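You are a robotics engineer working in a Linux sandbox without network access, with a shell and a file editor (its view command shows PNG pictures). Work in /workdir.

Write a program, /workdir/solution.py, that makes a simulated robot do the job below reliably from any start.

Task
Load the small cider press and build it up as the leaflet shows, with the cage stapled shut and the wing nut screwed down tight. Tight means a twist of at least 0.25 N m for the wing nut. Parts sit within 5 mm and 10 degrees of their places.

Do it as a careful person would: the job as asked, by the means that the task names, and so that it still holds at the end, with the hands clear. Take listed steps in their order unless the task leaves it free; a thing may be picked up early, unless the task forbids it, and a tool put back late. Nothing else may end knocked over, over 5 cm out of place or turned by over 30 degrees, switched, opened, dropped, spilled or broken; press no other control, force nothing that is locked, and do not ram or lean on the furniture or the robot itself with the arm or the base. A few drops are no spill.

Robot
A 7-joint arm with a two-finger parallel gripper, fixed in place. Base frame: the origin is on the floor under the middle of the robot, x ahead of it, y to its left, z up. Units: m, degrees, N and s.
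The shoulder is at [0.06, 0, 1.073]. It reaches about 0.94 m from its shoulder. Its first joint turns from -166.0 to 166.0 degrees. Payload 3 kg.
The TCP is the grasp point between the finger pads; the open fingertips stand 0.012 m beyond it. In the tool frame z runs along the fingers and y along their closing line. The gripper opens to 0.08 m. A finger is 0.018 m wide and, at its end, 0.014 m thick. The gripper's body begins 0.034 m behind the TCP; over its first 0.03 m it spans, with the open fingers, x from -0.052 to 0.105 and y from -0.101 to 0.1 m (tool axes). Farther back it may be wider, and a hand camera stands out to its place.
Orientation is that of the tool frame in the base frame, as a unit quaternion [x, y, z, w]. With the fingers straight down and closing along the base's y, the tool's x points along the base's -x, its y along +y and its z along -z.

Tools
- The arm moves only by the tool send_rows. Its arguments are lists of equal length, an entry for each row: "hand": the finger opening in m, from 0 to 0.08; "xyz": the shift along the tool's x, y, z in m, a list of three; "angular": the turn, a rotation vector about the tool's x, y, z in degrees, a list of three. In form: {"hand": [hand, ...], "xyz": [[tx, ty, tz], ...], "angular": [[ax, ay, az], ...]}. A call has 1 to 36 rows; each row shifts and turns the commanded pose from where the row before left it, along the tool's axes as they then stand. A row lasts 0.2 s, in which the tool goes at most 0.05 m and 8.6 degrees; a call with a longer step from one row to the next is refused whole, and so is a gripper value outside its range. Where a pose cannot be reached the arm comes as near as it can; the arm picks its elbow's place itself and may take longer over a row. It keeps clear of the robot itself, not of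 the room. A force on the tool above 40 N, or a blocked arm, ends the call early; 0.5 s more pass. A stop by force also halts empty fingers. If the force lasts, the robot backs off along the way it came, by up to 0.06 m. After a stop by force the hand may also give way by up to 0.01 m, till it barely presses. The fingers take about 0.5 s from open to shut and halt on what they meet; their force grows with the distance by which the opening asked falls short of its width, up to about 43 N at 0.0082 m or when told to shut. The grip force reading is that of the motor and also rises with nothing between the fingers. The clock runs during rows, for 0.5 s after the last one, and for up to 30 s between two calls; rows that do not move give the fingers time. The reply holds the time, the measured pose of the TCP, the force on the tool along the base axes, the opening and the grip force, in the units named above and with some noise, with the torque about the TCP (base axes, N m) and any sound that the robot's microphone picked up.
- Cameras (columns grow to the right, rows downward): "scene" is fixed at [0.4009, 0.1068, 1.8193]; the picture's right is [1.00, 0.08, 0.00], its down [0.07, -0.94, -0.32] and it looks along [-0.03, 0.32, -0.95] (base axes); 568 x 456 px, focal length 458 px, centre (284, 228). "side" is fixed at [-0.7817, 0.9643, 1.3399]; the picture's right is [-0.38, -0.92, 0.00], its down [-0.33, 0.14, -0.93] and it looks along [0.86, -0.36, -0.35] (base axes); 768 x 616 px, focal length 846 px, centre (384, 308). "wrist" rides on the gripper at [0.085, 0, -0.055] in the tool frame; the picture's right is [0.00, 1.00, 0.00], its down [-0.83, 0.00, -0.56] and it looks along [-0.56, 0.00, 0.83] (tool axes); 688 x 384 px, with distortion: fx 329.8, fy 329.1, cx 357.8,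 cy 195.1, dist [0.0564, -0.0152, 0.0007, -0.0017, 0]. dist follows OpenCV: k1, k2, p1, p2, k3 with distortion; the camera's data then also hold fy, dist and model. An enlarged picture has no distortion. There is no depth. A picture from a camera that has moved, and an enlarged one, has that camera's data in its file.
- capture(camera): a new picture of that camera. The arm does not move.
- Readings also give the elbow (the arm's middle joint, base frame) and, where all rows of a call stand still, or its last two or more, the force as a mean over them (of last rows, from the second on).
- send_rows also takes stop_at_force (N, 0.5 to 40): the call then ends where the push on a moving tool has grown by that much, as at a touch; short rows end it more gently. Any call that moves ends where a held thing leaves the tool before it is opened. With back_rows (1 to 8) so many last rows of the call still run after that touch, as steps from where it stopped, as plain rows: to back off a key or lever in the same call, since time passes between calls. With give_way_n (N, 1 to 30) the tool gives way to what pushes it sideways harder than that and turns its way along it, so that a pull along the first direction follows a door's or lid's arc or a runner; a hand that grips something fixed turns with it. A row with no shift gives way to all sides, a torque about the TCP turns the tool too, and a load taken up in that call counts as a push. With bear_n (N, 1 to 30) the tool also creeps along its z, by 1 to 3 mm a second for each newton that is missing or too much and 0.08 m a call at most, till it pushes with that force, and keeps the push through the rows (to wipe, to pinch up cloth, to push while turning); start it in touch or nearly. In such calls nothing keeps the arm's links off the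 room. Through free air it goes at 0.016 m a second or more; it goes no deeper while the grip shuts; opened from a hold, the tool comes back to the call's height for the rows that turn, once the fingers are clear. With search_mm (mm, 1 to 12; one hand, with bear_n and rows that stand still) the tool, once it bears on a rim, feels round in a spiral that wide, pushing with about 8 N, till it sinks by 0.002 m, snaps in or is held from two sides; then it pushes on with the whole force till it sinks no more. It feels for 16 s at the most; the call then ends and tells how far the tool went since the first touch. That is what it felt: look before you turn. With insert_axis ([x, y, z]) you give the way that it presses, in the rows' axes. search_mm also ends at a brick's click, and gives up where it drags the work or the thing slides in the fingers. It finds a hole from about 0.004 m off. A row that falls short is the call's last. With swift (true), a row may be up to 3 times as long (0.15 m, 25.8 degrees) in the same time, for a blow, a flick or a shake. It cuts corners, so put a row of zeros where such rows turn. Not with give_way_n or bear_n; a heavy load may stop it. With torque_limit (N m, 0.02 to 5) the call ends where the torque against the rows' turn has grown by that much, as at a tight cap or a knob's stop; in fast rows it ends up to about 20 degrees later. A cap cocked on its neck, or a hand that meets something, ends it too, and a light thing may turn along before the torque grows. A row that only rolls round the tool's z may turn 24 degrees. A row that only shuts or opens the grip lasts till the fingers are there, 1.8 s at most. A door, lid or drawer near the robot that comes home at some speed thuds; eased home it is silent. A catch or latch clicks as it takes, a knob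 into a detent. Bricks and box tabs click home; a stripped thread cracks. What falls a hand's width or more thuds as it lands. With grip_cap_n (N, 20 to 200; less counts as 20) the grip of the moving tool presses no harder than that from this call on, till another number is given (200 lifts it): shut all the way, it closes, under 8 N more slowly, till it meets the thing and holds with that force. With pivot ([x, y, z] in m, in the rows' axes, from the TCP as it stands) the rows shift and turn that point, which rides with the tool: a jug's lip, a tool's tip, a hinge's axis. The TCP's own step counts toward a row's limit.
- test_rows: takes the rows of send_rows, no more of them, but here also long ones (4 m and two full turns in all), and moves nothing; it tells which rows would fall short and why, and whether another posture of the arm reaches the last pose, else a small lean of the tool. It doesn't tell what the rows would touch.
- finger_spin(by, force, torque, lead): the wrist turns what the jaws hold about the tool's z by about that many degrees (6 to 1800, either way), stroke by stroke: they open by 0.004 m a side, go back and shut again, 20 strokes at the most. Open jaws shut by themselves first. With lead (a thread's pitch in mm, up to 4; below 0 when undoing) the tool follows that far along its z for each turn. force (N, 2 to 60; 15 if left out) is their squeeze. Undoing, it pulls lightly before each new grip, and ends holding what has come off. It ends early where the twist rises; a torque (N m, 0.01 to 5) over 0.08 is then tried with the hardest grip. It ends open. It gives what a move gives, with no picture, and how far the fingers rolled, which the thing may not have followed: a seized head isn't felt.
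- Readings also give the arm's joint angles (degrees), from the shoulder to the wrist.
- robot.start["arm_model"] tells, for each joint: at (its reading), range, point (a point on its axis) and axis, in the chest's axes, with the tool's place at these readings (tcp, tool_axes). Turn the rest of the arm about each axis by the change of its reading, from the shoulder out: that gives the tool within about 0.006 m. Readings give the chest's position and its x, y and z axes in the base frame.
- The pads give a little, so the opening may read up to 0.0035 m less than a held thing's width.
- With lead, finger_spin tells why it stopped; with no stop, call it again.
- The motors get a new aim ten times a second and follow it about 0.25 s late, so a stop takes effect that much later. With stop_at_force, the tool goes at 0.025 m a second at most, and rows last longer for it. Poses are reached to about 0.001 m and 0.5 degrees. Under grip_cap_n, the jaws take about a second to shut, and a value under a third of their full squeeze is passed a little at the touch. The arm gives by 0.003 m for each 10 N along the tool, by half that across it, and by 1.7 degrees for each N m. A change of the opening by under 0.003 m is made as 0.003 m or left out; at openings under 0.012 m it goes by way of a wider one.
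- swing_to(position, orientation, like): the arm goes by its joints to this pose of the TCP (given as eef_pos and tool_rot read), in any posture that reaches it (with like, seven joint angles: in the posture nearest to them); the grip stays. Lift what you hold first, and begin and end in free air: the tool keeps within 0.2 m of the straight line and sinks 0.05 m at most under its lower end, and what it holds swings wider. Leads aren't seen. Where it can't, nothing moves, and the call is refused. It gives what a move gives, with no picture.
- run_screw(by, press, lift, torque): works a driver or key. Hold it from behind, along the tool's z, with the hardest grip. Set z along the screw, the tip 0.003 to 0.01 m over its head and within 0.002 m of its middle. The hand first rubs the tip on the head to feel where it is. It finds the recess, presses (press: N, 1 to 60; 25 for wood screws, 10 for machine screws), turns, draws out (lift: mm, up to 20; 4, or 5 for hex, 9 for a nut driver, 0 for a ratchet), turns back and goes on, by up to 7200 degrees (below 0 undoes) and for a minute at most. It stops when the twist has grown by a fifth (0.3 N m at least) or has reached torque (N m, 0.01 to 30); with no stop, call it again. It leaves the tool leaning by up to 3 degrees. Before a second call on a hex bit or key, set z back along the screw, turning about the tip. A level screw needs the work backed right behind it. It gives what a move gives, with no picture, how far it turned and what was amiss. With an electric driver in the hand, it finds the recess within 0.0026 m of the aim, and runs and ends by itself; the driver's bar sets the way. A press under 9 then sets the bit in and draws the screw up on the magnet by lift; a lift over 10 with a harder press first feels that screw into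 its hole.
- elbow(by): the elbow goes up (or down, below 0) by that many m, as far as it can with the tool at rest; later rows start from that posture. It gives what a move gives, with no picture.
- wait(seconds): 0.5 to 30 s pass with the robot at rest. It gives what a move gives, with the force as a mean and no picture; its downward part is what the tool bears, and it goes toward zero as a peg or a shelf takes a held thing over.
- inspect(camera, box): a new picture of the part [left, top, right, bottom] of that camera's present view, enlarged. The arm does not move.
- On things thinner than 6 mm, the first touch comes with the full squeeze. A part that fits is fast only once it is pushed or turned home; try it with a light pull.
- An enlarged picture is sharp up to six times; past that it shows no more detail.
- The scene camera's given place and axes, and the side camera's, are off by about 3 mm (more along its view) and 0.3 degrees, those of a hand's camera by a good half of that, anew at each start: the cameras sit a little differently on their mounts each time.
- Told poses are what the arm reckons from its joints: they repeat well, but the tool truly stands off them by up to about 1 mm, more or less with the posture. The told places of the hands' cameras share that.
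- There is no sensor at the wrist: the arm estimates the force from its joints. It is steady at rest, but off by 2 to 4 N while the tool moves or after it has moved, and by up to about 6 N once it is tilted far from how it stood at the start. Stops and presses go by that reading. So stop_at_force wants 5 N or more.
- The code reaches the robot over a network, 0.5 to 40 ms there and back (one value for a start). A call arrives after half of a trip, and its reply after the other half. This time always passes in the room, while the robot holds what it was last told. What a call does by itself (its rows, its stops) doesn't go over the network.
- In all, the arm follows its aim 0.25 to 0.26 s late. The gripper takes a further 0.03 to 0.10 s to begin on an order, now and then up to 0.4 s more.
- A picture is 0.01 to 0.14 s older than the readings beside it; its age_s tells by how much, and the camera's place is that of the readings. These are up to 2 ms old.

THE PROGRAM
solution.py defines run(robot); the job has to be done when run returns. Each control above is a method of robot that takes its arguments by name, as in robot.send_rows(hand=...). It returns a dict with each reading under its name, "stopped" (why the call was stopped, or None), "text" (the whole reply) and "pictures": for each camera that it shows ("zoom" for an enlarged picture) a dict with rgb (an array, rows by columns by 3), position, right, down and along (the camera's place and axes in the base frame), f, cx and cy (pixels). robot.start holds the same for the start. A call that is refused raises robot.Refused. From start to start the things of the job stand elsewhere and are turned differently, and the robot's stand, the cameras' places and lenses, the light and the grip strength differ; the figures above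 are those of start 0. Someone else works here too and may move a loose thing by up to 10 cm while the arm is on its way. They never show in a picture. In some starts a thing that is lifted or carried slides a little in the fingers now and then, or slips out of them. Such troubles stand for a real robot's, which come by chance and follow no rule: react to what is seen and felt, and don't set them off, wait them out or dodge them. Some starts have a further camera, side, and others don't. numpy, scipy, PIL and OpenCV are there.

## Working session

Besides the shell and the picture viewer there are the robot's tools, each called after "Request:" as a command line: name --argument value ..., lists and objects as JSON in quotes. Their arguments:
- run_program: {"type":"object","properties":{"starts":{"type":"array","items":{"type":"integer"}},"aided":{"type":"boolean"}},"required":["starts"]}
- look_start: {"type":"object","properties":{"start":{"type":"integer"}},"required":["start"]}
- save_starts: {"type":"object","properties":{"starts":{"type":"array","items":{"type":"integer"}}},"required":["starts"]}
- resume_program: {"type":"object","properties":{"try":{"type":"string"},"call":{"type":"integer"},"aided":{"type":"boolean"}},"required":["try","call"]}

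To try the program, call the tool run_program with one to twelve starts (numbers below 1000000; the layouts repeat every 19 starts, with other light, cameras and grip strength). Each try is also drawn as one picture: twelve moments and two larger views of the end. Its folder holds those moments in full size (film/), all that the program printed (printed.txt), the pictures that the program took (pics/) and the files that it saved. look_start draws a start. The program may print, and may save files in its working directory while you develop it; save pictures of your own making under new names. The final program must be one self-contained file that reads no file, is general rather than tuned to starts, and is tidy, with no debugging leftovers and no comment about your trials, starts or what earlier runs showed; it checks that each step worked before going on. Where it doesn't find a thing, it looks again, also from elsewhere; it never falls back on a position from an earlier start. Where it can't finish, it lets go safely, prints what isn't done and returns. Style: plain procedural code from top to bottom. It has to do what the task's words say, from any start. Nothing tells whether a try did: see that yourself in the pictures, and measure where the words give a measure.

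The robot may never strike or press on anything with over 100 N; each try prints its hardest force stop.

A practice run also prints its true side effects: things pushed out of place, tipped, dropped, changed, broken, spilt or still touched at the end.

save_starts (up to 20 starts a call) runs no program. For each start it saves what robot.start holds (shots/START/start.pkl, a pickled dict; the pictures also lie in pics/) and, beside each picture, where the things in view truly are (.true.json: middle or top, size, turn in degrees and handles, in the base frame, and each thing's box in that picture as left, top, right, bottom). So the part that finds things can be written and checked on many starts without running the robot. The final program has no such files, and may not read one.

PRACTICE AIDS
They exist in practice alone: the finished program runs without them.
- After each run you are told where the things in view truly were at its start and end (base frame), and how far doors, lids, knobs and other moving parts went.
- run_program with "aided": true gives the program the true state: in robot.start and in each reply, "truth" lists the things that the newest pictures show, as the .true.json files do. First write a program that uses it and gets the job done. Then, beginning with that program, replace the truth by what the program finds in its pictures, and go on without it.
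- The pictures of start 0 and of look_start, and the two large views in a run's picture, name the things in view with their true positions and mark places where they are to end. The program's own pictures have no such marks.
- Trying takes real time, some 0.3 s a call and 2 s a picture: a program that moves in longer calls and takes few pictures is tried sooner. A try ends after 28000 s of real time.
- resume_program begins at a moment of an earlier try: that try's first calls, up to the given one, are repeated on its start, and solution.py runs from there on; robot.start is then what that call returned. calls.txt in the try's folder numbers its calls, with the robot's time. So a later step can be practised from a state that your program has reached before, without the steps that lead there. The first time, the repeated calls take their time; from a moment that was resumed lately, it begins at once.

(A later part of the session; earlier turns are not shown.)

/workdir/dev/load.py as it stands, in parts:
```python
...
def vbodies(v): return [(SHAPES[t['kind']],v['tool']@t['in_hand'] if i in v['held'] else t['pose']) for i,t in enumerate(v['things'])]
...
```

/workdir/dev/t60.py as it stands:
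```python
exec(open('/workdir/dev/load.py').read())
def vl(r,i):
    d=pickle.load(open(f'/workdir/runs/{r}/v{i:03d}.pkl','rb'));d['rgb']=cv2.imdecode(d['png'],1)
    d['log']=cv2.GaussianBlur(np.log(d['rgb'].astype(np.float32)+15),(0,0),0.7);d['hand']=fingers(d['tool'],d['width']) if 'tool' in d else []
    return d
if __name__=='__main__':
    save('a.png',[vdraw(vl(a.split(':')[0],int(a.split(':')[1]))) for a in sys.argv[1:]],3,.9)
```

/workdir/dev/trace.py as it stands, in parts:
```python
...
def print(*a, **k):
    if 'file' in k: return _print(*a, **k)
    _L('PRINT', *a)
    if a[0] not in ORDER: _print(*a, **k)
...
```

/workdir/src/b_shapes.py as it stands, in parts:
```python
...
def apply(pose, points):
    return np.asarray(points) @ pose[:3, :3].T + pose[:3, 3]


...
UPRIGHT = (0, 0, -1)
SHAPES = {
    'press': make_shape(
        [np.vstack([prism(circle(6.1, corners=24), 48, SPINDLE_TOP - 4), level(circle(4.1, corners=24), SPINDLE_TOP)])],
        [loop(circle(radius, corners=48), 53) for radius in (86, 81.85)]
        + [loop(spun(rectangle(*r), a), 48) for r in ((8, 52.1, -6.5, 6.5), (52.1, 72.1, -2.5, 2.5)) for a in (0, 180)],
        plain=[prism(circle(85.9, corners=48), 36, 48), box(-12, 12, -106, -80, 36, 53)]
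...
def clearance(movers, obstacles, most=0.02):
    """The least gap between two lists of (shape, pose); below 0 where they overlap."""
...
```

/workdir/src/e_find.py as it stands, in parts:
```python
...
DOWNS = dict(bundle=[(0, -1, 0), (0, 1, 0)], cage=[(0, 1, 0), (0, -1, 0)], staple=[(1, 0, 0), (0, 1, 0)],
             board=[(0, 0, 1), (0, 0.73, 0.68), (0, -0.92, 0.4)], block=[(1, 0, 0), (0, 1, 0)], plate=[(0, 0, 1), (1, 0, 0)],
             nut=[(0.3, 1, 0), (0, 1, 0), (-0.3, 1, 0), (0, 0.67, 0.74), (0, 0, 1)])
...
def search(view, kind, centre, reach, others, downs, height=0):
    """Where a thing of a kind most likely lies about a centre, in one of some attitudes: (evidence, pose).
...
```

```bash
cd /workdir && cat src/f_plan.py
```

```text
# ---------------------------------------------------------------- choosing grasps

ORDER = ('bundle', 'cage', 'staple', 'board', 'block', 'plate', 'nut')

# Where the parts go in the press: x and z in mm; a second one goes opposite the first.
PLACES = dict(bundle=(0, FLOOR), cage=(0, FLOOR), staple=(EYE_X, FLOOR + EYE_TOP), board=(0, FLOOR + 62),
              block=(19.1, FLOOR + 94), plate=(0, FLOOR + 114), nut=(0, FLOOR + 145))
COUNTS = dict(bundle=2, cage=2, staple=2, board=2, block=2, plate=1, nut=1)

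# The way into the press, as offsets (mm) from the place. The hand stops at the first and looks, and goes straight down from the last.
# A cage half pushes its bundle home, and comes down well clear of the tray's rib.
WAYS_IN = dict(
    bundle=[(0, 6, 28), (0, 3, 14), (0, 0, 9)],
    cage=[(0, 7, 24), (0, 5, 16), (0, -3, 15), (0, -3, 7), (0, 2, 6.5)],
    staple=[(0, 0, 30), (0, 0, 24)],
    board=[(0, 4, 42), (0, 0, 34)],
    block=[(0, 0, 16), (0, 0, 9)],
    plate=[(0, 0, 57), (0, 0, 51)],
    nut=[(0, 0, 22), (0, 0, 16)])

# Where the fingers can hold a part: the point (mm), the direction of the pads' faces, the width (mm) and a cost.
HOLDS = dict(
    bundle=[((0, 31, 52), 0, 46, 0)] + [((x, 30.5, 56), 0, 45, 0.3) for x in (-19, 19)],
    cage=[((*spun(np.array([0, 61.2]), a), 86), a, 9, abs(a) / 40) for a in SLAT_ANGLES[1:-1]],
    staple=[((0, 0, 16), 0, 28, 0), ((0, 0, 22.5), 90, 10, 0.5)],
    board=[((x, 25, 32), 0, 14, abs(x) / 50) for x in (-32, -19.3, 0, 19.3, 32)] + [((0, 25, 44.7), 90, 16, 3)],
    block=[((0, y, 19.5), 90, 18, abs(y) / 50) for y in (-38, -30, -21, 0, 21, 30, 38)],
    plate=[((0, 0, 22.5), a, 28, 0) for a in range(0, 180, 20)],
    nut=[((0, 0, 16), 0, 26, 0), ((0, 0, 19), 90, 58, 1.5)])
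# The same for a part that has fallen over: a point between the pads (mm), the line that they close along, and the width (mm).
PINCHES = dict(
    bundle=[((x, y, 31), (0, 0, 1), 61) for x, y in ((-33, 33), (33, 33), (-33, 19), (33, 19), (0, 42), (0, 18))],
    cage=[((*spun(np.array([0, 61.2]), a), z), (*spun(np.array([0, 1]), a), 0), 8) for a in SLAT_ANGLES[[0, -1]] for z in (38, 52)]
    + [((x, 11, 78.6), (0, 0, 1), 13) for x in (-79, 79)],
    staple=[((0, 0, 15), (0, 1, 0), 28), ((0, 4, 18), (1, 0, 0), 10), ((0, 0, -13), (0, 1, 0), 25)],
    board=[((x, 30, 6), (0, 1, 0), 47) for x in (-15, 0, 15)] + [((x, y, 6), (0, 0, 1), 12) for x, y in ((0, 49), (0, 3.5), (-20, 3.5), (20, 3.5))]
    + [((0, 36.5, 18.3), (0, 0.68, -0.73), 51)],
    block=[((0, y, z), line, width) for y in (-39, -27, 27, 39) for z, line, width in ((19.5, (1, 0, 0), 18), (10, (0, 0, 1), 20))],
    plate=[((0, 0, 4), (*line, 0), 56) for line in circle(1, corners=12)[:6]] + [((0, 20, 4), (0, 0, 1), 8)],
    nut=[((0, 0, 19), (*spun(np.array([1, 0]), a), 0), 58) for a in (0, 12, -12)] + [((x, 0, 19), (0, 0, 1), 22) for x in (-23, 23)])
# Each part's centre of mass (mm), and the ways of lying (see DOWNS) from which it is more easily righted than from the others.
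BALANCE = dict(bundle=(0, 28, 31), cage=(0, 38, 48), staple=(0, 0, 10), board=(0, 26, 11.7), block=(0, 0, 10), plate=(0, 0, 7), nut=(0, 0, 12.5))
HANDIER = dict(cage=[(0, 1, 0)], staple=[(1, 0, 0), (-1, 0, 0)], board=[(0, -0.92, 0.4)], block=[(0, 1, 0), (0, -1, 0)],
               nut=[(0.3, 1, 0), (-0.3, 1, 0)])
BOARD_TILTS = [(0, -0.79, -0.62), (0, 0.8, -0.6)]  # a board is let go leaning on the bench and on the lower finger, which is then drawn out
DRAW_BACK = 0.06  # how far the fingers go back from a part that is to roll over
NO_BETTER = 10  # the cost of setting a fallen part down as it lay
LEANS = (0, 9, -9, 17, -17, 24, -24, 31, -31, 38, -38, 45, -45, 52, 60)
TIPS = [(0, angle) for angle in (0, 4, -4, 8, -8, 12, -12)]
TURNS = [(angle, 0) for angle in (0, 20, -20, 35, -35, 48, -48, 58, -58)]
# Ways to slide a part: where the fingers go (0 is behind it, -1 behind its top, above 0 on its top), their yaw from its way, and their lean.
SLIDES = [*product([0], range(0, 360, 30), (0, 20, 40, -17, -28)), *product((-1, 0.85, 0.7, 0.55, 0.3), (0, 30, -30), (0, -17, -28)),
          *product((-1, 0.85, 0.7, 0.55, 0.3), (180, 150, 210), (20, 40))]
FIRST_ROLL, LAST_ROLL = -135, 45  # of the last joint, in screwing


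def places_of(w, kind):
    x, z = PLACES[kind]
    return [w['press']['pose'] @ turn(z=180 * side) @ shift(x * MM, 0, z * MM) for side in range(COUNTS[kind])]


def free_places(w, kind):
    taken = [middle_of(thing) for thing in w['things'] if thing['kind'] == kind and thing.get('placed')]
    return [place for place in places_of(w, kind)
            if all(np.linalg.norm(apply(place, SHAPES[kind]['middle']) - point) > 0.015 for point in taken)]


def loose(w, kinds=ORDER):
    return [thing for thing in w['things'] if thing['kind'] in kinds and not thing.get('placed')]


def in_press(w, thing):
    return np.linalg.norm((middle_of(thing) - w['press']['pose'][:3, 3])[:2]) < 0.082


def on_bench(w, thing):
    return not in_press(w, thing) and (thing['kind'] != 'staple' or fallen(thing) or bool(thing.get('fell')))


def inside_edge(w, point):
    """How far a point lies behind the bench's front edge."""
    return apply(inverse(w['press']['pose']), point)[1] + w['edge']


def twins(kind, pose):
    """The poses in which a part does the same in the press."""
    return [pose @ turn(z=angle) for angle in range(0, 360, 30 if kind in ('plate', 'nut') else SYMMETRY.get(kind, 360))]


def upright_grasps(kind):
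    """The grasps of a standing part, in its frame. A long part should be seen along its longer side."""
    standing = resting(kind, UPRIGHT)
    for (point, yaw, width, cost), flip, lean in product(HOLDS[kind], (0, 180), LEANS):
        pose = tool_pose(np.array(point) * MM, yaw + flip, lean)
        behind = max(0, (pose[:3, 3] - SHAPES[kind]['middle']) @ turn(z=yaw + flip)[:3, 0]) * dict(cage=1, block=0.2).get(kind, 0)
        yield dict(pose=pose, width=width * MM, lean=lean, pinch=False, spares=((0.014, 0), (0.006, 0.6)), release=standing, settled=standing,
                   later=0, cost=cost + abs(lean) / 70 + 0.15 * (lean < 0) + behind / 0.008)


def bench_room(tool, opening):
    """How much the hand at a pose has to spare above the bench."""
    return min(lowest([(HAND, tool)]) - 0.006, lowest(fingers(tool, opening)) - 0.0008)


def comes_to_rest(kind, downs):
    """For each direction of a part's frame that points down as it is let go, the one that does once it has rolled to rest."""
    arms = SHAPES[kind]['corners'] - np.array(BALANCE[kind]) * MM
    for _ in range(200):
        foot = arms[(downs @ arms.T).argmax(1)]
        downs = unit(downs - 0.02 * unit(foot - downs * (foot * downs).sum(1, keepdims=True)))
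    return downs


def better_attitudes(kind, down):
    """The ways to let a fallen part go so that it surely comes upright, or at least lies handier than it does.

    Returns the directions that point down as it is let go, those that do at rest, and the costs. The first leaves it as it is.
    """
    aims = unit(np.array([UPRIGHT, *HANDIER.get(kind, [])], float))
    handy = (aims @ down).max() > 0.85
    aims = aims[:0 if kind == 'bundle' else 1 if handy else None]
    heights, angles = np.linspace(-1, 1, 2000), 2.39996 * np.arange(2000)
    downs = np.vstack([aims, np.c_[np.sqrt(1 - heights ** 2)[:, None] * np.c_[np.cos(angles), np.sin(angles)], heights]])
    rests, found = comes_to_rest(kind, downs), [(down, down, NO_BETTER)]
    for number, aim in enumerate(aims):
        tilts = downs[(downs @ downs[rests @ aim < 0.95].T).max(1) < np.cos(0.13)]
        if number == 0 and kind == 'board':
            tilts = unit(np.array(BOARD_TILTS))
        found += [(new, aim, 2.0 * (number > 0) + np.linalg.norm(new - aim) * 2) for new in tilts]
    return map(np.array, zip(*found))


def roll_opening(kind, width):
    return width + (0.024 if kind == 'board' else 0.012)


def best_release(kind, pose, width, attitudes):
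    """How best to set a fallen part down by a grasp: its pose as it is let go, its pose at rest, and the cost.

    Where the hand would meet the bench first, the part is let go a little above it. A bundle
    is stood on the bench's edge, for which its weight has to be well beyond the fingertips.
    """
    beyond = apply(inverse(pose), np.array(BALANCE[kind]) * MM)[2] - FINGER['high'][2]
    if kind == 'bundle' and beyond > 0.012:
        return resting(kind, UPRIGHT), resting(kind, UPRIGHT), max(0, 0.018 - beyond) / 0.004
    downs, aims, costs = attitudes
    depths = [(apply(frame, shape['corners']) @ downs.T).max(0)
              for shape, frame in [(SHAPES[kind], np.eye(4))] + gripper(pose, roll_opening(kind, width))]
    falls = np.max([depths[0], depths[1] + 0.008, depths[2] + 0.004, depths[3] + 0.004], axis=0) - depths[0]
    leans = np.degrees(np.arccos(np.clip(downs @ pose[:3, 2], -1, 1)))
    costs = np.r_[costs[0], np.where((falls < 0.035) & (leans < 86), costs + falls / 0.015 + (leans / 60) ** 2, np.inf)[1:]]
    best = costs.argmin()
    release = resting(kind, downs[best])
    corners = apply(release, SHAPES[kind]['corners'])
    foot, aim = shift(*corners[corners[:, 2].argmin()]), release[:3, :3] @ aims[best]
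    settled = foot @ turn(*unit(np.cross(aim, UPRIGHT)) * np.degrees(np.arccos(min(1, -aim[2])))) @ inverse(foot) @ release
    settled[2, 3] -= apply(settled, SHAPES[kind]['corners'])[:, 2].min()
    return raised(release, falls[best] * (best > 0)), settled, costs[best]


def spare_openings(tool, width, part):
    """The (spare opening, cost) with which tilted fingers can come straight down round a part, the cheapest first."""
    found, hand_room = [], column_room([(HAND, tool)], [part], 0.001, 0.007)
    for spare, cost in ((0.014, 0), (0.026, 0.2), (0.006, 0.2)):
        room = column_room(fingers(tool, width + spare), [part], 0.001, 0.006)
        if min(room, hand_room) >= 0.001:
            found.append((spare, cost + (0.006 - room) / 0.006 + (0.007 - hand_room) / 0.004))
    return sorted(found, key=lambda f: f[1])


def fallen_grasps(kind, down):
    """The grasps of a fallen part, each with the best way to set it down again."""
    lying, attitudes = raised(resting(kind, down), BENCH), list(better_attitudes(kind, down))
    for (point, line, width), flip, lean in product(PINCHES[kind], (1, -1), LEANS):
        point, line = apply(lying, np.array(point) * MM), flip * lying[:3, :3] @ unit(np.array(line))
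        slope = np.degrees(np.arcsin(np.clip(line[2], -1, 1)))
        if abs(slope) < (46 if kind == 'board' and width == 12 else 27):
            tool = tool_pose(point, np.degrees(np.arctan2(line[0], -line[1])))
            room = bench_room(tool @ turn(x=-np.clip(slope, -35, 35)) @ turn(y=lean), width * MM + 0.008) - 0.0008
            tool = tool @ turn(x=-slope) @ shift(z=min(0, room) / np.cos(np.radians(slope))) @ turn(y=lean)
            x, _, z = apply(inverse(tool), point)
            spares = spare_openings(tool, width * MM, (SHAPES[kind], lying)) if abs(x) < 0.008 and z < 0.0095 else []
            if spares:
                pose = inverse(lying) @ tool
                release, settled, later = best_release(kind, pose, width * MM, attitudes)
                yield dict(pose=pose, width=width * MM, lean=lean, pinch=True, spares=spares, release=release, settled=settled, later=later,
                           cost=abs(lean) / 140 + np.hypot(x, z) / 0.015 + (180 - tilt_of(pose)) / 60 * (kind in ('staple', 'block')))


def grasps_of(w, thing):
    """The grasps of a part as it lies, the cheapest first."""
    kind, key = thing['kind'], (thing['kind'], *down_of(thing).round(1) * fallen(thing))
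    if key not in w['grasps']:
        grasps = fallen_grasps(kind, down_of(thing)) if fallen(thing) else upright_grasps(kind)
        grasps = [g for g in grasps if clearance(gripper(g['pose'], g['width'] + 0.005), [(SHAPES[kind], np.eye(4))]) > 0.0004]
        w['grasps'][key] = sorted(grasps, key=lambda grasp: grasp['cost'])
    return w['grasps'][key]


def column_room(bodies, obstacles, least, most):
    """The least gap, up to most, that some bodies have on a way straight up; it stops at one under the least."""
    for height in (0, 0.02, 0.05, 0.09, 0.01, 0.035, 0.07, 0.12):
        most = clearance([(shape, raised(pose, height)) for shape, pose in bodies], obstacles, most)
        if most < least:
            break
    return most


def tightness(w, tool, opening, obstacles, least=0.0006):
    """0 where the arm has ample room to come straight down to a pose, more where it has less, and infinite where it can't.

    The fingers need the least room given.
    """
    if bench_room(tool, opening) < 0:
        return np.inf
    stretches = [wrist_distance(w['chain'], raised(tool, height)) for height in (0, 0.1, 0.2)]
    if max(stretches[:2]) > REACH:
        return np.inf
    hand_room = column_room([(HAND, tool)], obstacles, 0.003, 0.009)
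    if hand_room < 0.003:
        return np.inf
    finger_room = column_room(fingers(tool, opening), obstacles, least, 0.003)
    joints = posture(w['chain'], tool)
    arm_room = 0 if joints is None else arm_clearance(w['chain'], joints, obstacles, 0.02)
    if finger_room < least or arm_room < 0.005:
        return np.inf
    above = posture(w['chain'], raised(tool, 0.07))
    if above is None or abs(above[6] - joints[6]) > 45:
        return np.inf
    return ((0.009 - hand_room) / 0.004 + (0.003 - finger_room) / 0.002 + max(0, 0.0006 - finger_room) / 0.0007 + (0.02 - arm_room) / 0.01
            + max(0, max(stretches) - 0.69) / 0.03 + max(0, 25 - joints[5]) / 12 + max(0, abs(joints[6] + 45) - 140) / 30)


def way_out(w, thing, pose, tool, width):
    """The level shift that a part needs before it can be lifted straight up, or None. One on the bench's edge is first brought in."""
    if not on_bench(w, thing):
        return np.zeros(3)
    obstacles, part = obstacles_of(w, [thing]), [(SHAPES[thing['kind']], pose)]
    least = min(clearance([(part[0][0], raised(pose, 0.002))], obstacles, 0.002), 0.002) - 0.0005
    press, middle = w['press']['pose'], apply(pose, part[0][0]['middle'])
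    if column_room([(part[0][0], raised(pose, 0.004))], obstacles, least, 0.002) < least:
        heading, lengths, otherwise = bearing_from(press, middle), (0.01, 0.02, 0.035), None
    elif inside_edge(w, middle) < 0.045:
        heading, lengths, otherwise = yaw_of(press) + 90, (0.08, 0.06, 0.04), np.zeros(3)
    else:
        return np.zeros(3)
    for length, angle in product(lengths, (0, 40, -40, 80, -80)):
        aside = length * turn(z=heading + angle)[:3, 0]
        if max(wrist_distance(w['chain'], shift(*aside) @ raised(tool, height)) for height in (0, 0.1)) > REACH:
            continue
        ways = [[(shape, shift(*(share * aside + [0, 0, 0.002])) @ p) for shape, p in part + gripper(tool, width)] for share in (0.3, 0.65, 1)]
        if all(clearance(bodies, obstacles, 0.002) >= least for bodies in ways) and column_room(ways[-1], obstacles, 0.003, 0.003) >= 0.003:
            return aside
    return otherwise


def bearing_from(pose, point):
    return np.degrees(np.arctan2(point[1] - pose[1, 3], point[0] - pose[0, 3]))


def gripped(thing, grasp, skew):
    """A part's pose once the fingers have closed on it, turning and tipping it by the two angles of the skew."""
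    tool = thing['pose'] @ grasp['pose']
    tip = turn(*skew[1] * np.cross(tool[:3, 1], [0, 0, 1]))
    return shift(*tool[:3, 3]) @ turn(z=skew[0]) @ tip @ shift(*-tool[:3, 3]) @ thing['pose']


def tool_for(pick):
    tool = gripped(pick['thing'], pick['grasp'], pick['skew']) @ pick['grasp']['pose']
    return raised(tool, max(0, -bench_room(tool, pick['opening'])))


def cost_of_skew(skew):
    return abs(skew[0]) / 12 + abs(skew[1]) / 3


def tried_in_vain(w, tool):
    """Whether the fingers have twice been at about this pose without getting a part away from there."""
    return sum(np.linalg.norm(pose[:3, 3] - tool[:3, 3]) < 0.012 and abs(pose[:3, 1] @ tool[:3, 1]) > 0.98 for pose in w['tried']) > 1


def pick_option(w, thing, grasp, skew=(0, 0)):
    """How to pick a part up by a grasp, or None."""
    tool = gripped(thing, grasp, skew) @ grasp['pose']
    if wrist_distance(w['chain'], tool) > REACH or tried_in_vain(w, tool):
        return None
    pose, obstacles = gripped(thing, grasp, (skew[0], 0)), obstacles_of(w, [thing])
    angle = np.radians(abs(skew[0]) + abs(skew[1]))
    for spare, cost in grasp['spares']:
        opening = max(grasp['width'] / np.cos(angle) + 0.02 * np.tan(angle) + spare, 0.014)
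        if opening > 0.08 or clearance(gripper(tool, opening), [body(thing)], 0.002) < 0.0003:
            continue
        cost += tightness(w, tool, opening, obstacles) + cost_of_skew(skew)
        swept = [(SHAPES[thing['kind']], gripped(thing, grasp, (share * skew[0], 0))) for share in (0.33, 0.67, 1) if skew[0]]
        if np.isfinite(cost) and clearance(swept, obstacles, 0.002) >= 0.002:
            aside = way_out(w, thing, pose, tool, grasp['width'])
            if aside is not None:
                return dict(thing=thing, grasp=grasp, skew=skew, opening=opening, aside=aside, cost=cost + grasp['cost'])
    return None


def release_opening(width):
    return max(width + 0.004, 0.013)


def set_down_pose(w, kind, place):
    """Where a part is let go: a little off the tray's rib. The second bundle leaves room for a finger beside the first."""
    offset = dict(bundle=0.8, cage=0.7, board=0.5).get(kind, 0) * MM
    for first in w['things']:
        if kind == first['kind'] == 'bundle' and first.get('placed'):
            ends = apply(inverse(place) @ first['pose'], [[-0.025, 0, 0], [0.025, 0, 0]])
            offset = np.clip(0.0032 + ends[:, 1].max(), 0.001, 0.005)
    return place @ shift(y=offset)


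def cost_of_placing(w, thing, grasp, goal):
    """How tight it is to put a part at a goal in the press by a grasp. The fingers may just touch its neighbours as they open."""
    kind, obstacles, opening = thing['kind'], obstacles_of(w, [thing]), release_opening(grasp['width'])
    pose = set_down_pose(w, kind, goal)
    cost = tightness(w, pose @ grasp['pose'], opening, obstacles, -0.001)
    aside = pose @ shift(y=WAYS_IN[kind][0][1] * MM, z=min(WAYS_IN[kind][0][2], 25) * MM)
    return max(cost, tightness(w, aside @ grasp['pose'], grasp['width'], obstacles)) if np.isfinite(cost) else cost


def best_goal(w, thing, grasp, places, start):
    """The cheapest (cost, goal) at which a part, coming from the tool pose start, can be put into one of the places."""
    kind, best = thing['kind'], (np.inf, None)
    for goal in (twin for place in places for twin in twins(kind, place)):
        cost = cost_of_placing(w, thing, grasp, goal)
        if cost < best[0]:
            tool = set_down_pose(w, kind, goal) @ grasp['pose']
            turning = abs(state_of(w['chain'], tool, posture(w['chain'], tool))[3] - start[3]) / PER_DEGREE
            cost += turning / 600 + turning ** 2 * abs(grasp['lean']) / 1.5e6
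            best = min(best, (cost, goal), key=lambda b: b[0])
    return best


def plan_direct(w, things, places, skews=((0, 0),)):
    """The best way to take one of some parts straight to one of the places, or None."""
    best, choices = None, [(skew, grasp, thing) for thing in things for skew in skews[:1 if fallen(thing) else None]
                           for grasp in grasps_of(w, thing) if tilt_of(grasp['pose']) > 105]
    for skew, grasp, thing in sorted(choices, key=lambda c: cost_of_skew(c[0]) + c[1]['cost']):
        if best and grasp['cost'] + cost_of_skew(skew) + 0.3 >= best['cost']:
            break
        pick = pick_option(w, thing, grasp, skew)
        if pick and (best is None or pick['cost'] < best['cost']):
            tool = tool_for(pick)
            pick['cost'] += best_goal(w, thing, grasp, places, state_of(w['chain'], tool, posture(w['chain'], tool)))[0]
            if pick['cost'] < (best['cost'] if best else np.inf):
                best = pick
    return best


def best_pick(w, thing, enough=0.0):
    """The best way to pick a part up and set it down elsewhere, or None; the search ends at one that costs no more than enough."""
    best = None
    for skew, grasp in product(TURNS[:5] + TIPS[3:] if fallen(thing) else TIPS[:5] + TURNS[1:], grasps_of(w, thing)):
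        if best is None or enough < best['cost'] > grasp['cost'] + grasp['later'] + cost_of_skew(skew):
            pick = pick_option(w, thing, grasp, skew)
            if pick and (best is None or pick['cost'] + grasp['later'] < best['cost']):
                best = dict(pick, cost=pick['cost'] + grasp['later'])
    return best


def best_placings(w, thing, places):
    """The few cheapest (cost, grasp) for putting a part into the press, or for righting it, wherever it comes from."""
    found, goals = [], [twin for place in places for twin in twins(thing['kind'], place)[::3 if thing['kind'] in ('plate', 'nut') else 1]]
    for grasp in grasps_of(w, thing):
        if len(found) > 3 and grasp['cost'] > found[3][0]:
            break
        costs = [cost_of_placing(w, thing, grasp, goal) for goal in goals if tilt_of(grasp['pose']) > 105]
        cost = grasp['cost'] + min(*costs, np.inf, 3 + grasp['later'] if fallen(thing) and grasp['later'] < NO_BETTER else np.inf)
        if np.isfinite(cost):
            found = sorted(found + [(cost, grasp)], key=lambda f: f[0])
    return [(cost, grasp) for cost, grasp in found[:4] if cost < found[0][0] + 1]


def built_up_to(w, kind):
    """The world as it will be when it is the turn of a kind of part."""
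    done = ORDER[:ORDER.index(kind)]
    things = [thing for thing in w['things'] if thing['kind'] not in done]
    return dict(w, things=things + [dict(kind=k, pose=place, placed=True) for k in done for place in places_of(w, k)])


def hangs_over(tool):
    """Whether the hand at a pose reaches below the bench's top."""
    return lowest([(HAND, tool)]) < -0.04


def spot_at_edge(w, thing, grasp):
    """A free pose on the bench's front edge for a bundle that is held by its top and bottom, with the level hand beyond the edge; or None."""
    obstacles, best = obstacles_of(w, [thing]), (np.inf, None)
    for x, roll in product(np.arange(-0.55, 0.56, 0.025), (0, 180)):
        tool = w['press']['pose'] @ shift(x, -w['edge'] - 0.022, SHAPES['bundle']['middle'][2]) @ turn(x=-90) @ turn(z=roll)
        spot = tool @ inverse(grasp['pose'])
        room = clearance([(SHAPES['bundle'], spot)], obstacles, 0.07)
        if room > 0.035 and np.linalg.norm(apply(tool, [0, 0, -0.207])[:2]) > 0.4 and posture(w['chain'], tool) is not None:
            cost = tightness(w, raised(tool, 0.09), grasp['width'], obstacles) + (0.07 - room) / 0.02
            best = min(best, (cost + 2 * np.linalg.norm(tool[:3, 3] - middle_of(thing)), spot), key=lambda b: b[0])
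    return best[1]


def spot_on_bench(w, thing, grasp):
    """A free pose on the bench at which a part can be set down by a grasp, and from which it is well taken on; or None."""
    kind, shape, chain = thing['kind'], SHAPES[thing['kind']], w['chain']
    rest, settled = grasp['release'], grasp['settled']
    if hangs_over(raised(rest, BENCH) @ grasp['pose']):
        return spot_at_edge(w, thing, grasp)
    later, obstacles = built_up_to(w, kind), obstacles_of(w, [thing])
    later['things'] = [other for other in later['things'] if other is not thing]
    placings = best_placings(later, dict(kind=kind, pose=settled), free_places(w, kind))
    tool = w['tool'] if thing is w['held'] else thing['pose'] @ grasp['pose']
    yaw = twist_and_lean(tool)[0] - twist_and_lean(rest @ grasp['pose'])[0]
    choices = []
    for point in shifts_within(0.6, 0.035) + w['press']['pose'][:3, 3]:
        radius, from_press = bearing(chain, point)[1], np.linalg.norm(point - w['press']['pose'][:3, 3])
        if 0.42 < radius < 0.76 and from_press > 0.2 and cv2.pointPolygonTest(w['bench'], point[:2], True) > shape['radius'] - 0.02:
            cost = 3 * np.linalg.norm(point[:2] - tool[:2, 3]) + 4 * abs(radius - 0.58)
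            choices += [(cost + abs(wrap(angle)) / 200, shift(*point) @ turn(z=yaw + angle)) for angle in range(0, 360, 20)]
    best = np.inf, None
    for cost, spot in sorted(choices, key=lambda c: c[0]):
        if cost > best[0] - 1:
            break
        room = clearance([(shape, spot @ settled)], obstacles, 0.06 if grasp['pinch'] else 0.035)
        if room >= 0.035:
            tools = [spot @ rest @ grasp['pose'] @ shift(z=-back) for back in (0, DRAW_BACK)[:1 + grasp['pinch']]]
            cost += max(tightness(w, tool, grasp['width'] + 0.006, obstacles) for tool in tools) + grasp['pinch'] * (0.06 - room) / 0.02
            if cost < best[0]:
                picks = [(placing - g['cost'], pick_option(later, dict(kind=kind, pose=spot @ settled), g)) for placing, g in placings]
                cost += min([placing + pick['cost'] - placings[0][0] for placing, pick in picks if pick], default=np.inf)
                best = min(best, (cost, spot @ rest), key=lambda c: c[0])
    return best[1]


def behind_part(thing, tool, along, hooked):
    """The tool, with shut fingers, moved to just behind a part: close above the bench, or hooked behind its top. None where they miss it."""
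    shape = SHAPES[thing['kind']]
    height, gap = (np.clip(apply(thing['pose'], shape['corners'])[:, 2].max() - BENCH - 0.014, 0.008, 0.04), 0.004) if hooked else (0.003, 0.006)
    tool = shift(*-(shape['radius'] + 0.04) * along) @ raised(tool, height - lowest(fingers(tool, 0)))
    for _ in range(8):
        tool = shift(*(clearance(fingers(tool, 0), [body(thing)]) - gap) * along) @ tool
    return None if hooked and clearance(fingers(shift(*0.01 * along) @ raised(tool, 0.004), 0), [body(thing)]) > 0 else tool


def upon_part(thing, tool, along, share):
    """The same with the fingertips on the part, a share of the way to its front; None where they find no low, level face there."""
    shape, corners = SHAPES[thing['kind']], apply(thing['pose'], SHAPES[thing['kind']]['corners'])
    front = corners[corners @ along > (corners @ along).max() - 0.002].mean(0)
    tool = shift(*share * (front - tool[:3, 3])[:2], corners[:, 2].max() - BENCH - lowest(fingers(tool, 0))) @ tool
    for _ in range(8):
        tool = raised(tool, -min(clearance(fingers(tool, 0), [body(thing)]), lowest(fingers(tool, 0))))
    tips = np.vstack([apply(pose, finger['probes']) for finger, pose in fingers(tool, 0)])
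    tips = tips[tips[:, 2] < tips[:, 2].min() + 0.0003]
    gaps = [gap_to_points(shape, apply(inverse(thing['pose']), tips + ahead * along), 0.002) for ahead in (0, 0.003)]
    return raised(tool, 0.002) if max(gaps) < 0.001 and 0.004 < tips[0, 2] - BENCH < 0.04 else None


def open_ends(w, thing, along):
    """The (cost, length) of the ways along which a part can slide in a direction: the more in the open it ends, the cheaper."""
    shape, obstacles, middle = SHAPES[thing['kind']], obstacles_of(w, [thing]), middle_of(thing)
    least, ends = clearance([(shape, raised(thing['pose'], 0.002))], obstacles, 0.004) - 0.001, []
    nearest = min(0.12, np.linalg.norm((middle - w['press']['pose'][:3, 3])[:2]) - 0.003)
    for steps in range(1, 17):
        way = 0.01 * steps * along
        part, (x, y, _) = [(shape, shift(*way) @ raised(thing['pose'], 0.002))], apply(inverse(w['press']['pose']), middle + way)
        if y + w['edge'] < shape['radius'] + 0.02 or np.hypot(x, y) < nearest or clearance(part, obstacles, 0.004) < least:
            break
        if steps % 2 == 0 and steps > 2:
            crowding, far = 0.12 - column_room(part, obstacles, 0, 0.12), max(0, bearing(w['chain'], middle + way)[1] - 0.68)
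            ends.append((crowding / 0.015 + far / 0.01 + steps / 8, 0.01 * steps))
    return ends


def plan_slide(w, thing):
    """How to slide a part that is hemmed in, or too far off, into the open with the shut fingers, or None.

    They push it from behind, or draw it by its top. Gives the tool's first pose, its shift, and whether it is drawn.
    """
    obstacles, best = obstacles_of(w, [thing]), (np.inf, None)
    ends = {heading: open_ends(w, thing, turn(z=heading)[:3, 0]) for heading in range(0, 360, 15)}
    headings = sorted(filter(ends.get, ends), key=lambda heading: min(ends[heading]))
    for heading, (share, yaw, lean) in product(headings, SLIDES):
        along, cost = turn(z=heading)[:3, 0], abs(lean) / 40 + (yaw % 180 > 0) + (share != 0)
        if cost + min(ends[heading])[0] + 0.5 >= best[0]:
            continue
        tool = tool_pose(middle_of(thing), heading + yaw, lean)
        tool = upon_part(thing, tool, along, share) if share > 0 else behind_part(thing, tool, along, share < 0)
        if tool is None or tried_in_vain(w, tool) or clearance([(HAND, shift(*0.012 * along) @ tool)], [body(thing)]) < 0.003:
            continue
        tight = tightness(w, tool, 0, obstacles + [body(thing)])
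        for end_cost, length in ends[heading]:
            if cost + tight + min(ends[heading])[0] < best[0]:
                tight = max(tight, tightness(w, shift(*length * along) @ tool, 0, obstacles))
                best = min(best, (cost + tight + end_cost, (tool, (length + 0.006) * along, share > 0)), key=lambda b: b[0])
    return best[1]
```

```bash
cd /workdir && export OMP_NUM_THREADS=1 OPENBLAS_NUM_THREADS=1 && grep -v '  \. ' runs/077_start5/log.txt | cut -c1-200 | sed -n '18,70p'; ls runs/077_start5 | grep -c '^v'; cat dev/load.py; grep -n "staple" src/b_shapes.py
```

```text
[56 111s] refit v12 bundle 0.75 [-0.1  0.4 -0. ] [ 0. -0. -0.]
[61 117s] hold v13 True [0.  0.1 0. ] [-0.2  0.  -0.2] 0.8 w 0.0456
[63 125s] hold v14 True [0.  0.1 0. ] [-0.3  0.3 -0.3] 0.86 w 0.0456
[63 125s] press v14 ['[0.2 0.3 0. ] [ 0.  0. -0.]']
[71 136s] press v15 ['[-0.4 -0.2  0. ] [ 0.  0. -0.]']
[71 136s] refit v15 bundle 0.87 [-0.4 -0.  -0. ] [-0.  -0.  -0.7]
[71 136s] PRINT bundle True [-0.4  2.7 -0. ] -0.7
[71 137s] == pick cage [0.076, 0.587, 0.786] at [ 0. 61. 86.] lean 52 skew (0, 0) cost 0.8 aside [0. 0. 0.] t 103.9
[76 146s] refit v16 cage 0.88 [-0.9 -0.7  0. ] [-0.  -0.   0.3]
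[78 149s] refit v17 cage 0.85 [0.3 0.3 0. ] [-0.  0. -0.]
[82 155s] hold v18 True [ 0.3 -0.1  0.4] [ 1.7  0.2 -1.6] 0.74 w 0.0099
[83 157s] LAB drop cage row 5 of 14 from press 183 height 72
[85 159s] travel failed [ 95.7  35.   -5.7 101.4 -64.3  55.2 -54.9] [-51.9 -97.6 -71.5] [10.2  0.2 -8.2]
[85 159s] lower False calls 3
[86 160s] == look round ['cage'] t 127.8
[89 164s] refit v19 board 0.84 [ 0.2  0.2 -0. ] [0. 0. 1.]
[89 186s] found v19 []
[91 198s] refit v20 board 0.89 [ 0.  -0.4 -0. ] [ 0.   0.  -0.1]
[91 212s] found v20 []
[93 225s] refit v21 board 0.81 [ 1.3 -0.4 -0. ] [ 0.  -0.  -0.4]
[93 245s] found v21 []
[111 301s] found v22 []
[118 338s] found v23 []
[120 371s] found v24 []
[122 383s] refit v25 board 0.88 [-1.6 -0.  -0. ] [0.  0.  0.1]
[122 404s] found v25 []
[124 417s] refit v26 board 0.88 [ 0.3 -0.5 -0. ] [-0.  -0.   0.1]
[124 418s] refit v26 nut 0.93 [ 0.5 -0.8 -0. ] [-0.  -0.   0.5]
[124 434s] found v26 []
[126 471s] found v27 []
[128 508s] found v28 []
[130 520s] refit v29 block 0.72 [-0.1  0.5 -0. ] [ 0.  -0.  -0.6]
[130 540s] found v29 []
[132 570s] found v30 []
[134 607s] found v31 []
[136 640s] found v32 []
[138 678s] found v33 []
[140 714s] found v34 []
[144 894s] refit v35 board 0.85 [-0.2  1.4 -0. ] [0.  0.  0.2]
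[144 914s] found v35 []
[146 926s] refit v36 board 0.82 [ 0.7 -0.5 -0. ] [ 0.   0.  -0.2]
[146 945s] found v36 []
[148 960s] refit v37 board 0.9 [-0.  -1.1 -0. ] [0.  0.  0.1]
[148 979s] found v37 []
[162 1160s] found v38 [('cage', [0.164, 0.685, 0.786], 0, None)]
[168 1187s] refit v39 cage 0 [0. 0. 0.] [-0. -0. -0.]
[168 1188s] refit v39 cage 0 [0. 0. 0.] [-0. -0. -0.]
[172 1196s] refit v40 cage 0 [0. 0. 0.] [-0. -0. -0.]
[172 1197s] refit v40 cage 0 [0. 0. 0.] [-0. -0. -0.]
[174 1238s] found v41 []
[176 1301s] found v42 []
[178 1319s] refit v43 board 0.78 [ 2.3  0.7 -0. ] [ 0.  -0.   0.2]
[178 1357s] found v43 []
49
import glob,sys,pickle,json
for _f in sorted(glob.glob('/workdir/src/*.py')): exec(compile(open(_f).read(),_f,'exec'))
NAMES={'pulp bundle':('bundle',31),'cage half':('cage',34.4),'cage staple':('staple',0),'half-moon board':('board',31),'press block':('block',0),'pressure plate':('plate',0),'wing nut':('nut',0),'staple block':('holder',0)}
def from_truth(t):
    k,o=NAMES[t['name']]
    return dict(kind=k,pose=shift(t['centre'][0],t['centre'][1],t['foot_top_z'][0]+(0.021 if k=='staple' else 0))@turn(z=t['yaw'])@shift(y=-o*MM))
def truth(s):
    T={}
    for c in ['scene','wrist','side']:
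        for t in json.load(open(f'/workdir/shots/{s}/pics/000_{c}.true.json'))['things']:T[(t['name'],tuple(t['centre']))]=t
    L=[from_truth(t) for t in T.values() if t['name']!='staple block']
    st=[t for t in L if t['kind']=='staple'];h=between(st[0]['pose'],st[1]['pose'],.5);h[2,3]=.74
    return L+[dict(kind='holder',pose=h)]
def start(s): return pickle.load(open(f'/workdir/shots/{s}/start.pkl','rb'))
def views(s):
    f=sorted(glob.glob(f'/workdir/runs/*_start{s}/views.pkl'))[-1];d=pickle.load(open(f,'rb'))
    for v in d['V'].values(): v['log']=cv2.GaussianBlur(np.log(v['rgb'].astype(np.float32)+15),(0,0),0.7)
    return d
def save(name,ims,cols=3,scale=1):
    from PIL import Image
    ims=[cv2.resize(i,None,fx=scale,fy=scale,interpolation=cv2.INTER_AREA) if scale!=1 else i for i in ims]
    H=max(i.shape[0] for i in ims);W=max(i.shape[1] for i in ims);R=-(-len(ims)//cols);o=np.zeros((R*H,cols*W,3),np.uint8)
    for k,i in enumerate(ims):o[k//cols*H:k//cols*H+i.shape[0],k%cols*W:k%cols*W+i.shape[1]]=i
    Image.fromarray(o).save('/workdir/'+name)
def draw(view,bodies,im=None,col=(0,255,0),k=1,r=0):
    im=cv2.resize(view['rgb'],None,fx=k,fy=k,interpolation=cv2.INTER_CUBIC) if im is None else im
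    for sh,p in bodies:
        px=seen_edges(view,sh,p,most=2000)[1]*k
        for x,y in px.astype(int): im[y:y+1+(k>1),x:x+1+(k>1)]=col
    return im
def world(s):
    FX=pickle.load(open('/workdir/dev/fixed.pkl','rb'))[s];st=start(s)
    P=dict(kind='press',pose=pickle.load(open('/workdir/dev/press.pkl','rb'))[s])
    w=dict(tried=[],edge=.238,chain=arm_chain(st),held=None,grasps={},press=P,things=[P,dict(kind='leaflet',pose=FX['leaflet'])]+truth(s),opening=.08)
    w['bench']=cv2.convexHull(np.vstack([apply(t['pose'],SHAPES[t['kind']]['corners'])[:,:2] for t in w['things']]).astype(np.float32))
    read_arm(w,st);w['aim']=w['tool'];return w
def vload(run,i):
    d=pickle.load(open(sorted(glob.glob(f'/workdir/runs/{run}*/v{i:03d}.pkl'),key=len)[0],'rb'));d['rgb']=cv2.imdecode(d['png'],1)
    d['log']=cv2.GaussianBlur(np.log(d['rgb'].astype(np.float32)+15),(0,0),0.7);d['hand']=fingers(d['tool'],d['width']) if 'tool' in d else []
    return d
def vbodies(v): return [(SHAPES[t['kind']],v['tool']@t['in_hand'] if i in v['held'] else t['pose']) for i,t in enumerate(v['things'])]
def vdraw(v,k=1):
    im=cv2.resize(v['rgb'],None,fx=k,fy=k,interpolation=cv2.INTER_CUBIC);B=vbodies(v)
    for i,(sh,p) in enumerate(B):
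        for x,y in (seen_edges(v,sh,p,B[:i]+B[i+1:]+v['hand'],most=900)[1]*k).astype(int): im[y,x]=(0,255,0)
    return im
def show(run,ids,cols=3,over=True,k=1): save('a.png',[vdraw(vload(run,i),k) if over else vload(run,i)['rgb'] for i in ids],cols)
167:    'staple': make_shape(
```

```bash
cd /workdir && export OMP_NUM_THREADS=1 OPENBLAS_NUM_THREADS=1 && python3 dev/t60.py 077_start5:19 077_start5:20 077_start5:21 077_start5:25 077_start5:39 077_start5:40; sed -n 160,175p src/b_shapes.py
```

```text
        [np.vstack([bundle_layer(*layer) for layer in ((5, 0), (1.5, 1.5), (0, 5), (0, 57), (1.5, 60.5), (5, 62))])],
        [level(np.array([[x, 12], [x, 47]]), 62) for x in (-18, 18)], crease=60),
    'cage': make_shape(
        [prism(spun(np.array([[-8.9, 57], [8.9, 57], [9.7, 64.3], [-9.7, 64.3]]), a), 0, 92) for a in SLAT_ANGLES]
        + [prism(circle(7.2, x, EYE_Y, 20), 72.3, EYE_TOP) for x in (-EYE_X, EYE_X)],
        [loop(circle(3.6, x, EYE_Y, 16), EYE_TOP) for x in (-EYE_X, EYE_X)],
        [level(half_moon(65.5, 5), z) for z in (11.5, 24.5, 72.5)]),
    'staple': make_shape(
        [rounded(-5, 5, -14, 14, 0, 24, 2.5)]
        + [np.vstack([prism(circle(2.4, 0, y, 12), 4 - LEG_LENGTH, 0), level(circle(0.7, 0, y, 12), -LEG_LENGTH)])
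           for y in (-EYE_Y, EYE_Y)], step=0.8, crease=60),
    'holder': make_shape([box(-22, 22, -55, 55, 0, 26)]),
    'board': make_shape(
        [prism(half_moon(55, 7), 0, 12), box(-39, 39, 18, 32, 12, 32)]
        + [box(x0, x1, 18, 32, 32, 36.5) for x0, x1 in ((-39, -30.3), (-8, 8), (30.3, 39))]),
    'block': make_shape([box(-9, 9, -48, 48, 0, 20)]),
```

View /workdir/a.png

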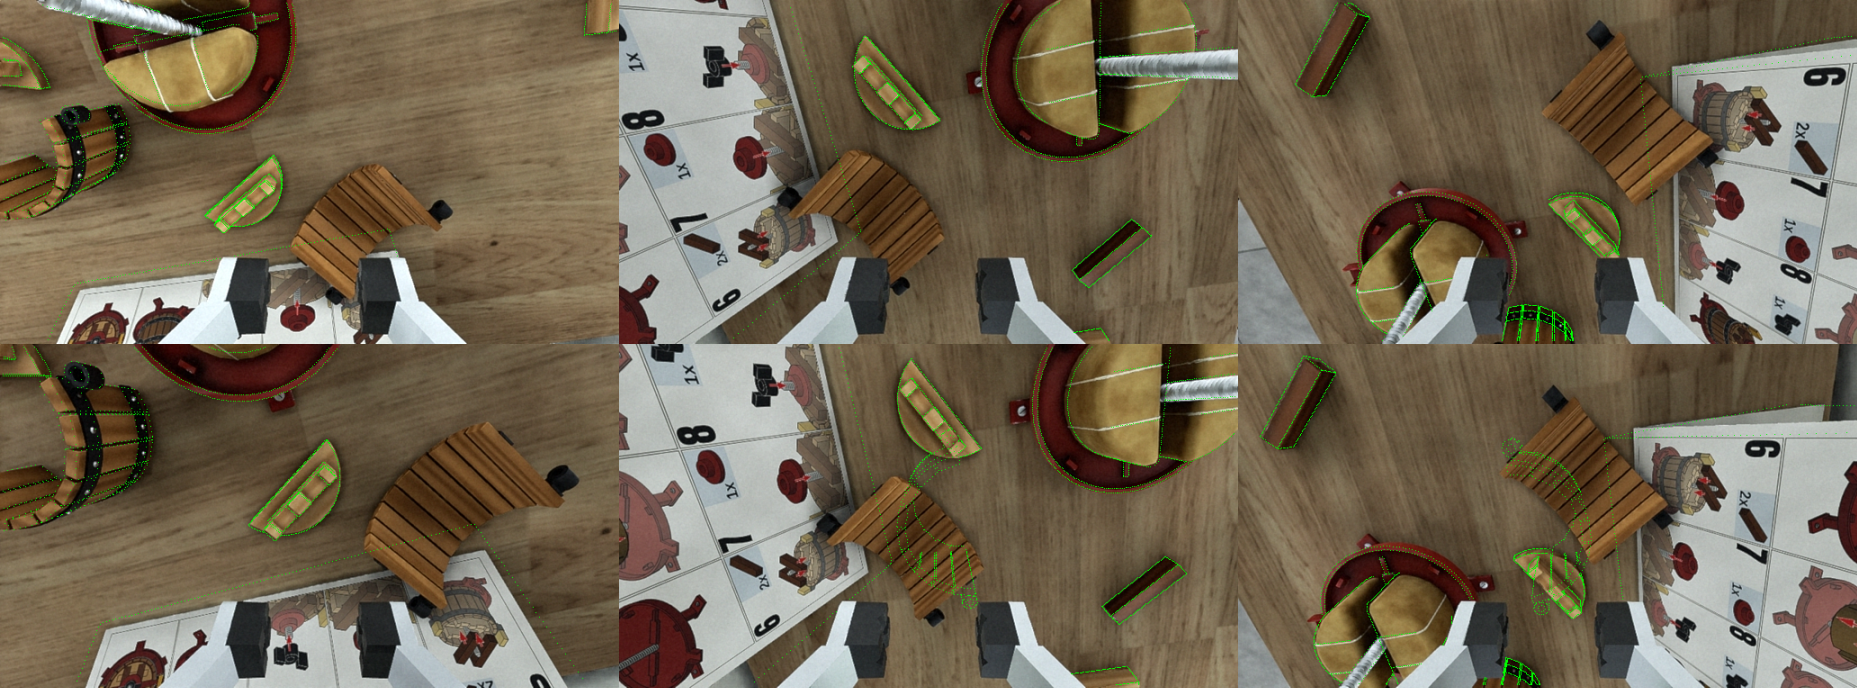

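```bash
cd /workdir && export OMP_NUM_THREADS=1 OPENBLAS_NUM_THREADS=1 && sed -n 147,160p src/b_shapes.py; sed -n 175,249p src/b_shapes.py; cat > dev/t72.py <<'E'
exec(open('/workdir/dev/t60.py').read().split("if __name__")[0])
import time
for i in (19,20,21,25):
    v=vl('077_start5',i);B=vbodies(v)
    for name,O in (('all',B),('noleaf',[b for b in B if b[0] is not SHAPES['leaflet']])):
        t=time.time();m,p=search(v,'cage',np.array([.134,.717,.74]),.2,O,[UPRIGHT]+DOWNS['cage'])
        print(i,name,round(m,2),None if p is None else (apply(p,SHAPES['cage']['middle']).round(3),(-p[2,:3]).round(2),clearance([(SHAPES['cage'],p)],B,0)),round(time.time()-t))
E
python3 dev/t72.py; python3 dev/t60.py 077_start5:2 077_start5:3 077_start5:4 077_start5:16 077_start5:19 077_start5:25
```

```text
UPRIGHT = (0, 0, -1)

SHAPES = {
    'press': make_shape(
        [np.vstack([prism(circle(6.1, corners=24), 48, SPINDLE_TOP - 4), level(circle(4.1, corners=24), SPINDLE_TOP)])],
        [loop(circle(radius, corners=48), 53) for radius in (86, 81.85)]
        + [loop(spun(rectangle(*r), a), 48) for r in ((8, 52.1, -6.5, 6.5), (52.1, 72.1, -2.5, 2.5)) for a in (0, 180)],
        plain=[prism(circle(85.9, corners=48), 36, 48), box(-12, 12, -106, -80, 36, 53)]
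        + [prism(spun(rectangle(81, 84.3, -17, 17), a), 48, 52.9) for a in np.arange(0, 360, 22.5)]
        + [np.vstack([level(spun(rectangle(66, 96, -10, 10), a), 0), level(spun(rectangle(66, 78, -10, 10), a), 36)]) for a in (-30, 90, 210)]),
    'leaflet': make_shape([np.array([[x, y, z] for x in (-209, 209) for y, z in ((0, 0), (0, 4), (135, 270), (190, 0))], float)],
                          step=4),
    'bundle': make_shape(
        [np.vstack([bundle_layer(*layer) for layer in ((5, 0), (1.5, 1.5), (0, 5), (0, 57), (1.5, 60.5), (5, 62))])],
    'block': make_shape([box(-9, 9, -48, 48, 0, 20)]),
    'plate': make_shape([prism(circle(28), 0, 8), prism(circle(14), 8, 21)], [loop(circle(6.7), 21)], step=1),
    'nut': make_shape([prism(circle(13), 0, 20), rounded(11, 29, -4, 4, 7.5, 30, 3), rounded(-29, -11, -4, 4, 7.5, 30, 3)],
                      [loop(circle(6.3), 20)], step=1, crease=60),
}

# The gripper in the tool frame: body, the box and the camera on it, and the last link. A finger is given at no opening.
HAND = make_shape([
    np.vstack([box(-15.5, 15.5, -92, 92, -35, -34), box(-18, 18, -101, 101, -102, -42), prism(circle(32, corners=12), -110, -92)]),
    box(-52, -29, -16, 16, -81, -44),
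    np.array([[x, y, z] for x, z in ((95, -48), (109, -67), (89, -84), (74, -65)) for y in (-14, 14)], float),
    np.array([[x, y, z] for x, z in ((30, -92), (32, -101), (82, -79), (78, -69)) for y in (-6, 6)], float),
    prism(circle(45, corners=12), -220, -110), prism(spun(rectangle(0, 94, -30, 30), -45), -148, -110)], step=3)
FINGER = make_shape([
    np.vstack([box(-9, 9, 0, 14.5, -5.5, 9.7), box(-6.7, 6.7, 0, 14.5, 0, 12)]),
    np.vstack([box(-9, 9, 7, 14.5, -6, -5.5), box(-10.3, 10.3, 10, 25.5, -34, -22)])])


def fingers(tool, opening):
    return [(FINGER, tool @ turn(z=angle) @ shift(y=opening / 2)) for angle in (0, 180)]


def gripper(tool, opening):
    return [(HAND, tool)] + fingers(tool, opening)


def body(thing):
    return SHAPES[thing['kind']], thing['pose']


def middle_of(thing):
    return apply(thing['pose'], SHAPES[thing['kind']]['middle'])


def resting(kind, down):
    """The pose of a part that lies on the level 0, with its middle over the origin and a direction of its frame pointing down."""
    down, shape = unit(np.add(down, [1e-6, 0, 0])), SHAPES[kind]
    pose = turn(*unit(np.cross(down, [0, 0, -1])) * np.degrees(np.arccos(-down[2])))
    return shift(*-apply(pose, shape['middle'])[:2], -apply(pose, shape['corners'])[:, 2].min()) @ pose


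def down_of(thing):
    return -thing['pose'][2, :3]


def fallen(thing):
    return bool(tilt_of(thing['pose']) > 30)


def gap_to_points(shape, points, most):
    """Distance of the nearest point from a shape, in the shape's frame; never more than most."""
    near = points[((points > shape['low'] - most) & (points < shape['high'] + most)).all(1)]
    if not len(near):
        return most
    heights = near @ shape['planes'][:, :3].T + shape['planes'][:, 3]
    return min(most, np.maximum.reduceat(heights, shape['first'], axis=1).min())


def clearance(movers, obstacles, most=0.02):
    """The least gap between two lists of (shape, pose); below 0 where they overlap."""
    for shape, pose in movers:
        centre = apply(pose, shape['middle'])
        for other, other_pose in obstacles:
            reach = max(most, 0.001)
            if np.linalg.norm(centre - apply(other_pose, other['middle'])) < shape['radius'] + other['radius'] + reach:
                relative = inverse(other_pose) @ pose
                most = min(most, gap_to_points(other, apply(relative, shape['probes']), reach),
                           gap_to_points(shape, apply(inverse(relative), other['probes']), reach))
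    return most


def lowest(bodies):
    """Height of the lowest corner above the bench."""
    return min(apply(pose, shape['corners'])[:, 2].min() for shape, pose in bodies) - BENCH

19 all 0.23 (array([0.161, 0.668, 0.786]), array([ 0., -0., -1.]), np.float64(-0.0011851174099154552)) 17
19 noleaf 1.06 (array([0.134, 0.718, 0.771]), array([-0.,  1.,  0.]), np.float64(-0.023342378932959297)) 4
20 all 0.26 (array([0.207, 0.664, 0.786]), array([ 0.,  0., -1.]), np.float64(-0.005278921617874659)) 17
20 noleaf 0.89 (array([0.134, 0.718, 0.771]), array([0., 1., 0.]), np.float64(-0.02318189183213934)) 3
21 all 0.26 (array([0.164, 0.68 , 0.786]), array([-0., -0., -1.]), np.float64(-0.0038008789124732018)) 17
21 noleaf 1.01 (array([0.136, 0.718, 0.771]), array([-0.,  1., -0.]), np.float64(-0.0235292595221074)) 3
25 all 0.27 (array([0.153, 0.673, 0.786]), array([ 0.,  0., -1.]), 0) 17
25 noleaf 1.03 (array([0.134, 0.717, 0.771]), array([-0.,  1.,  0.]), np.float64(-0.022532618418925177)) 4
```

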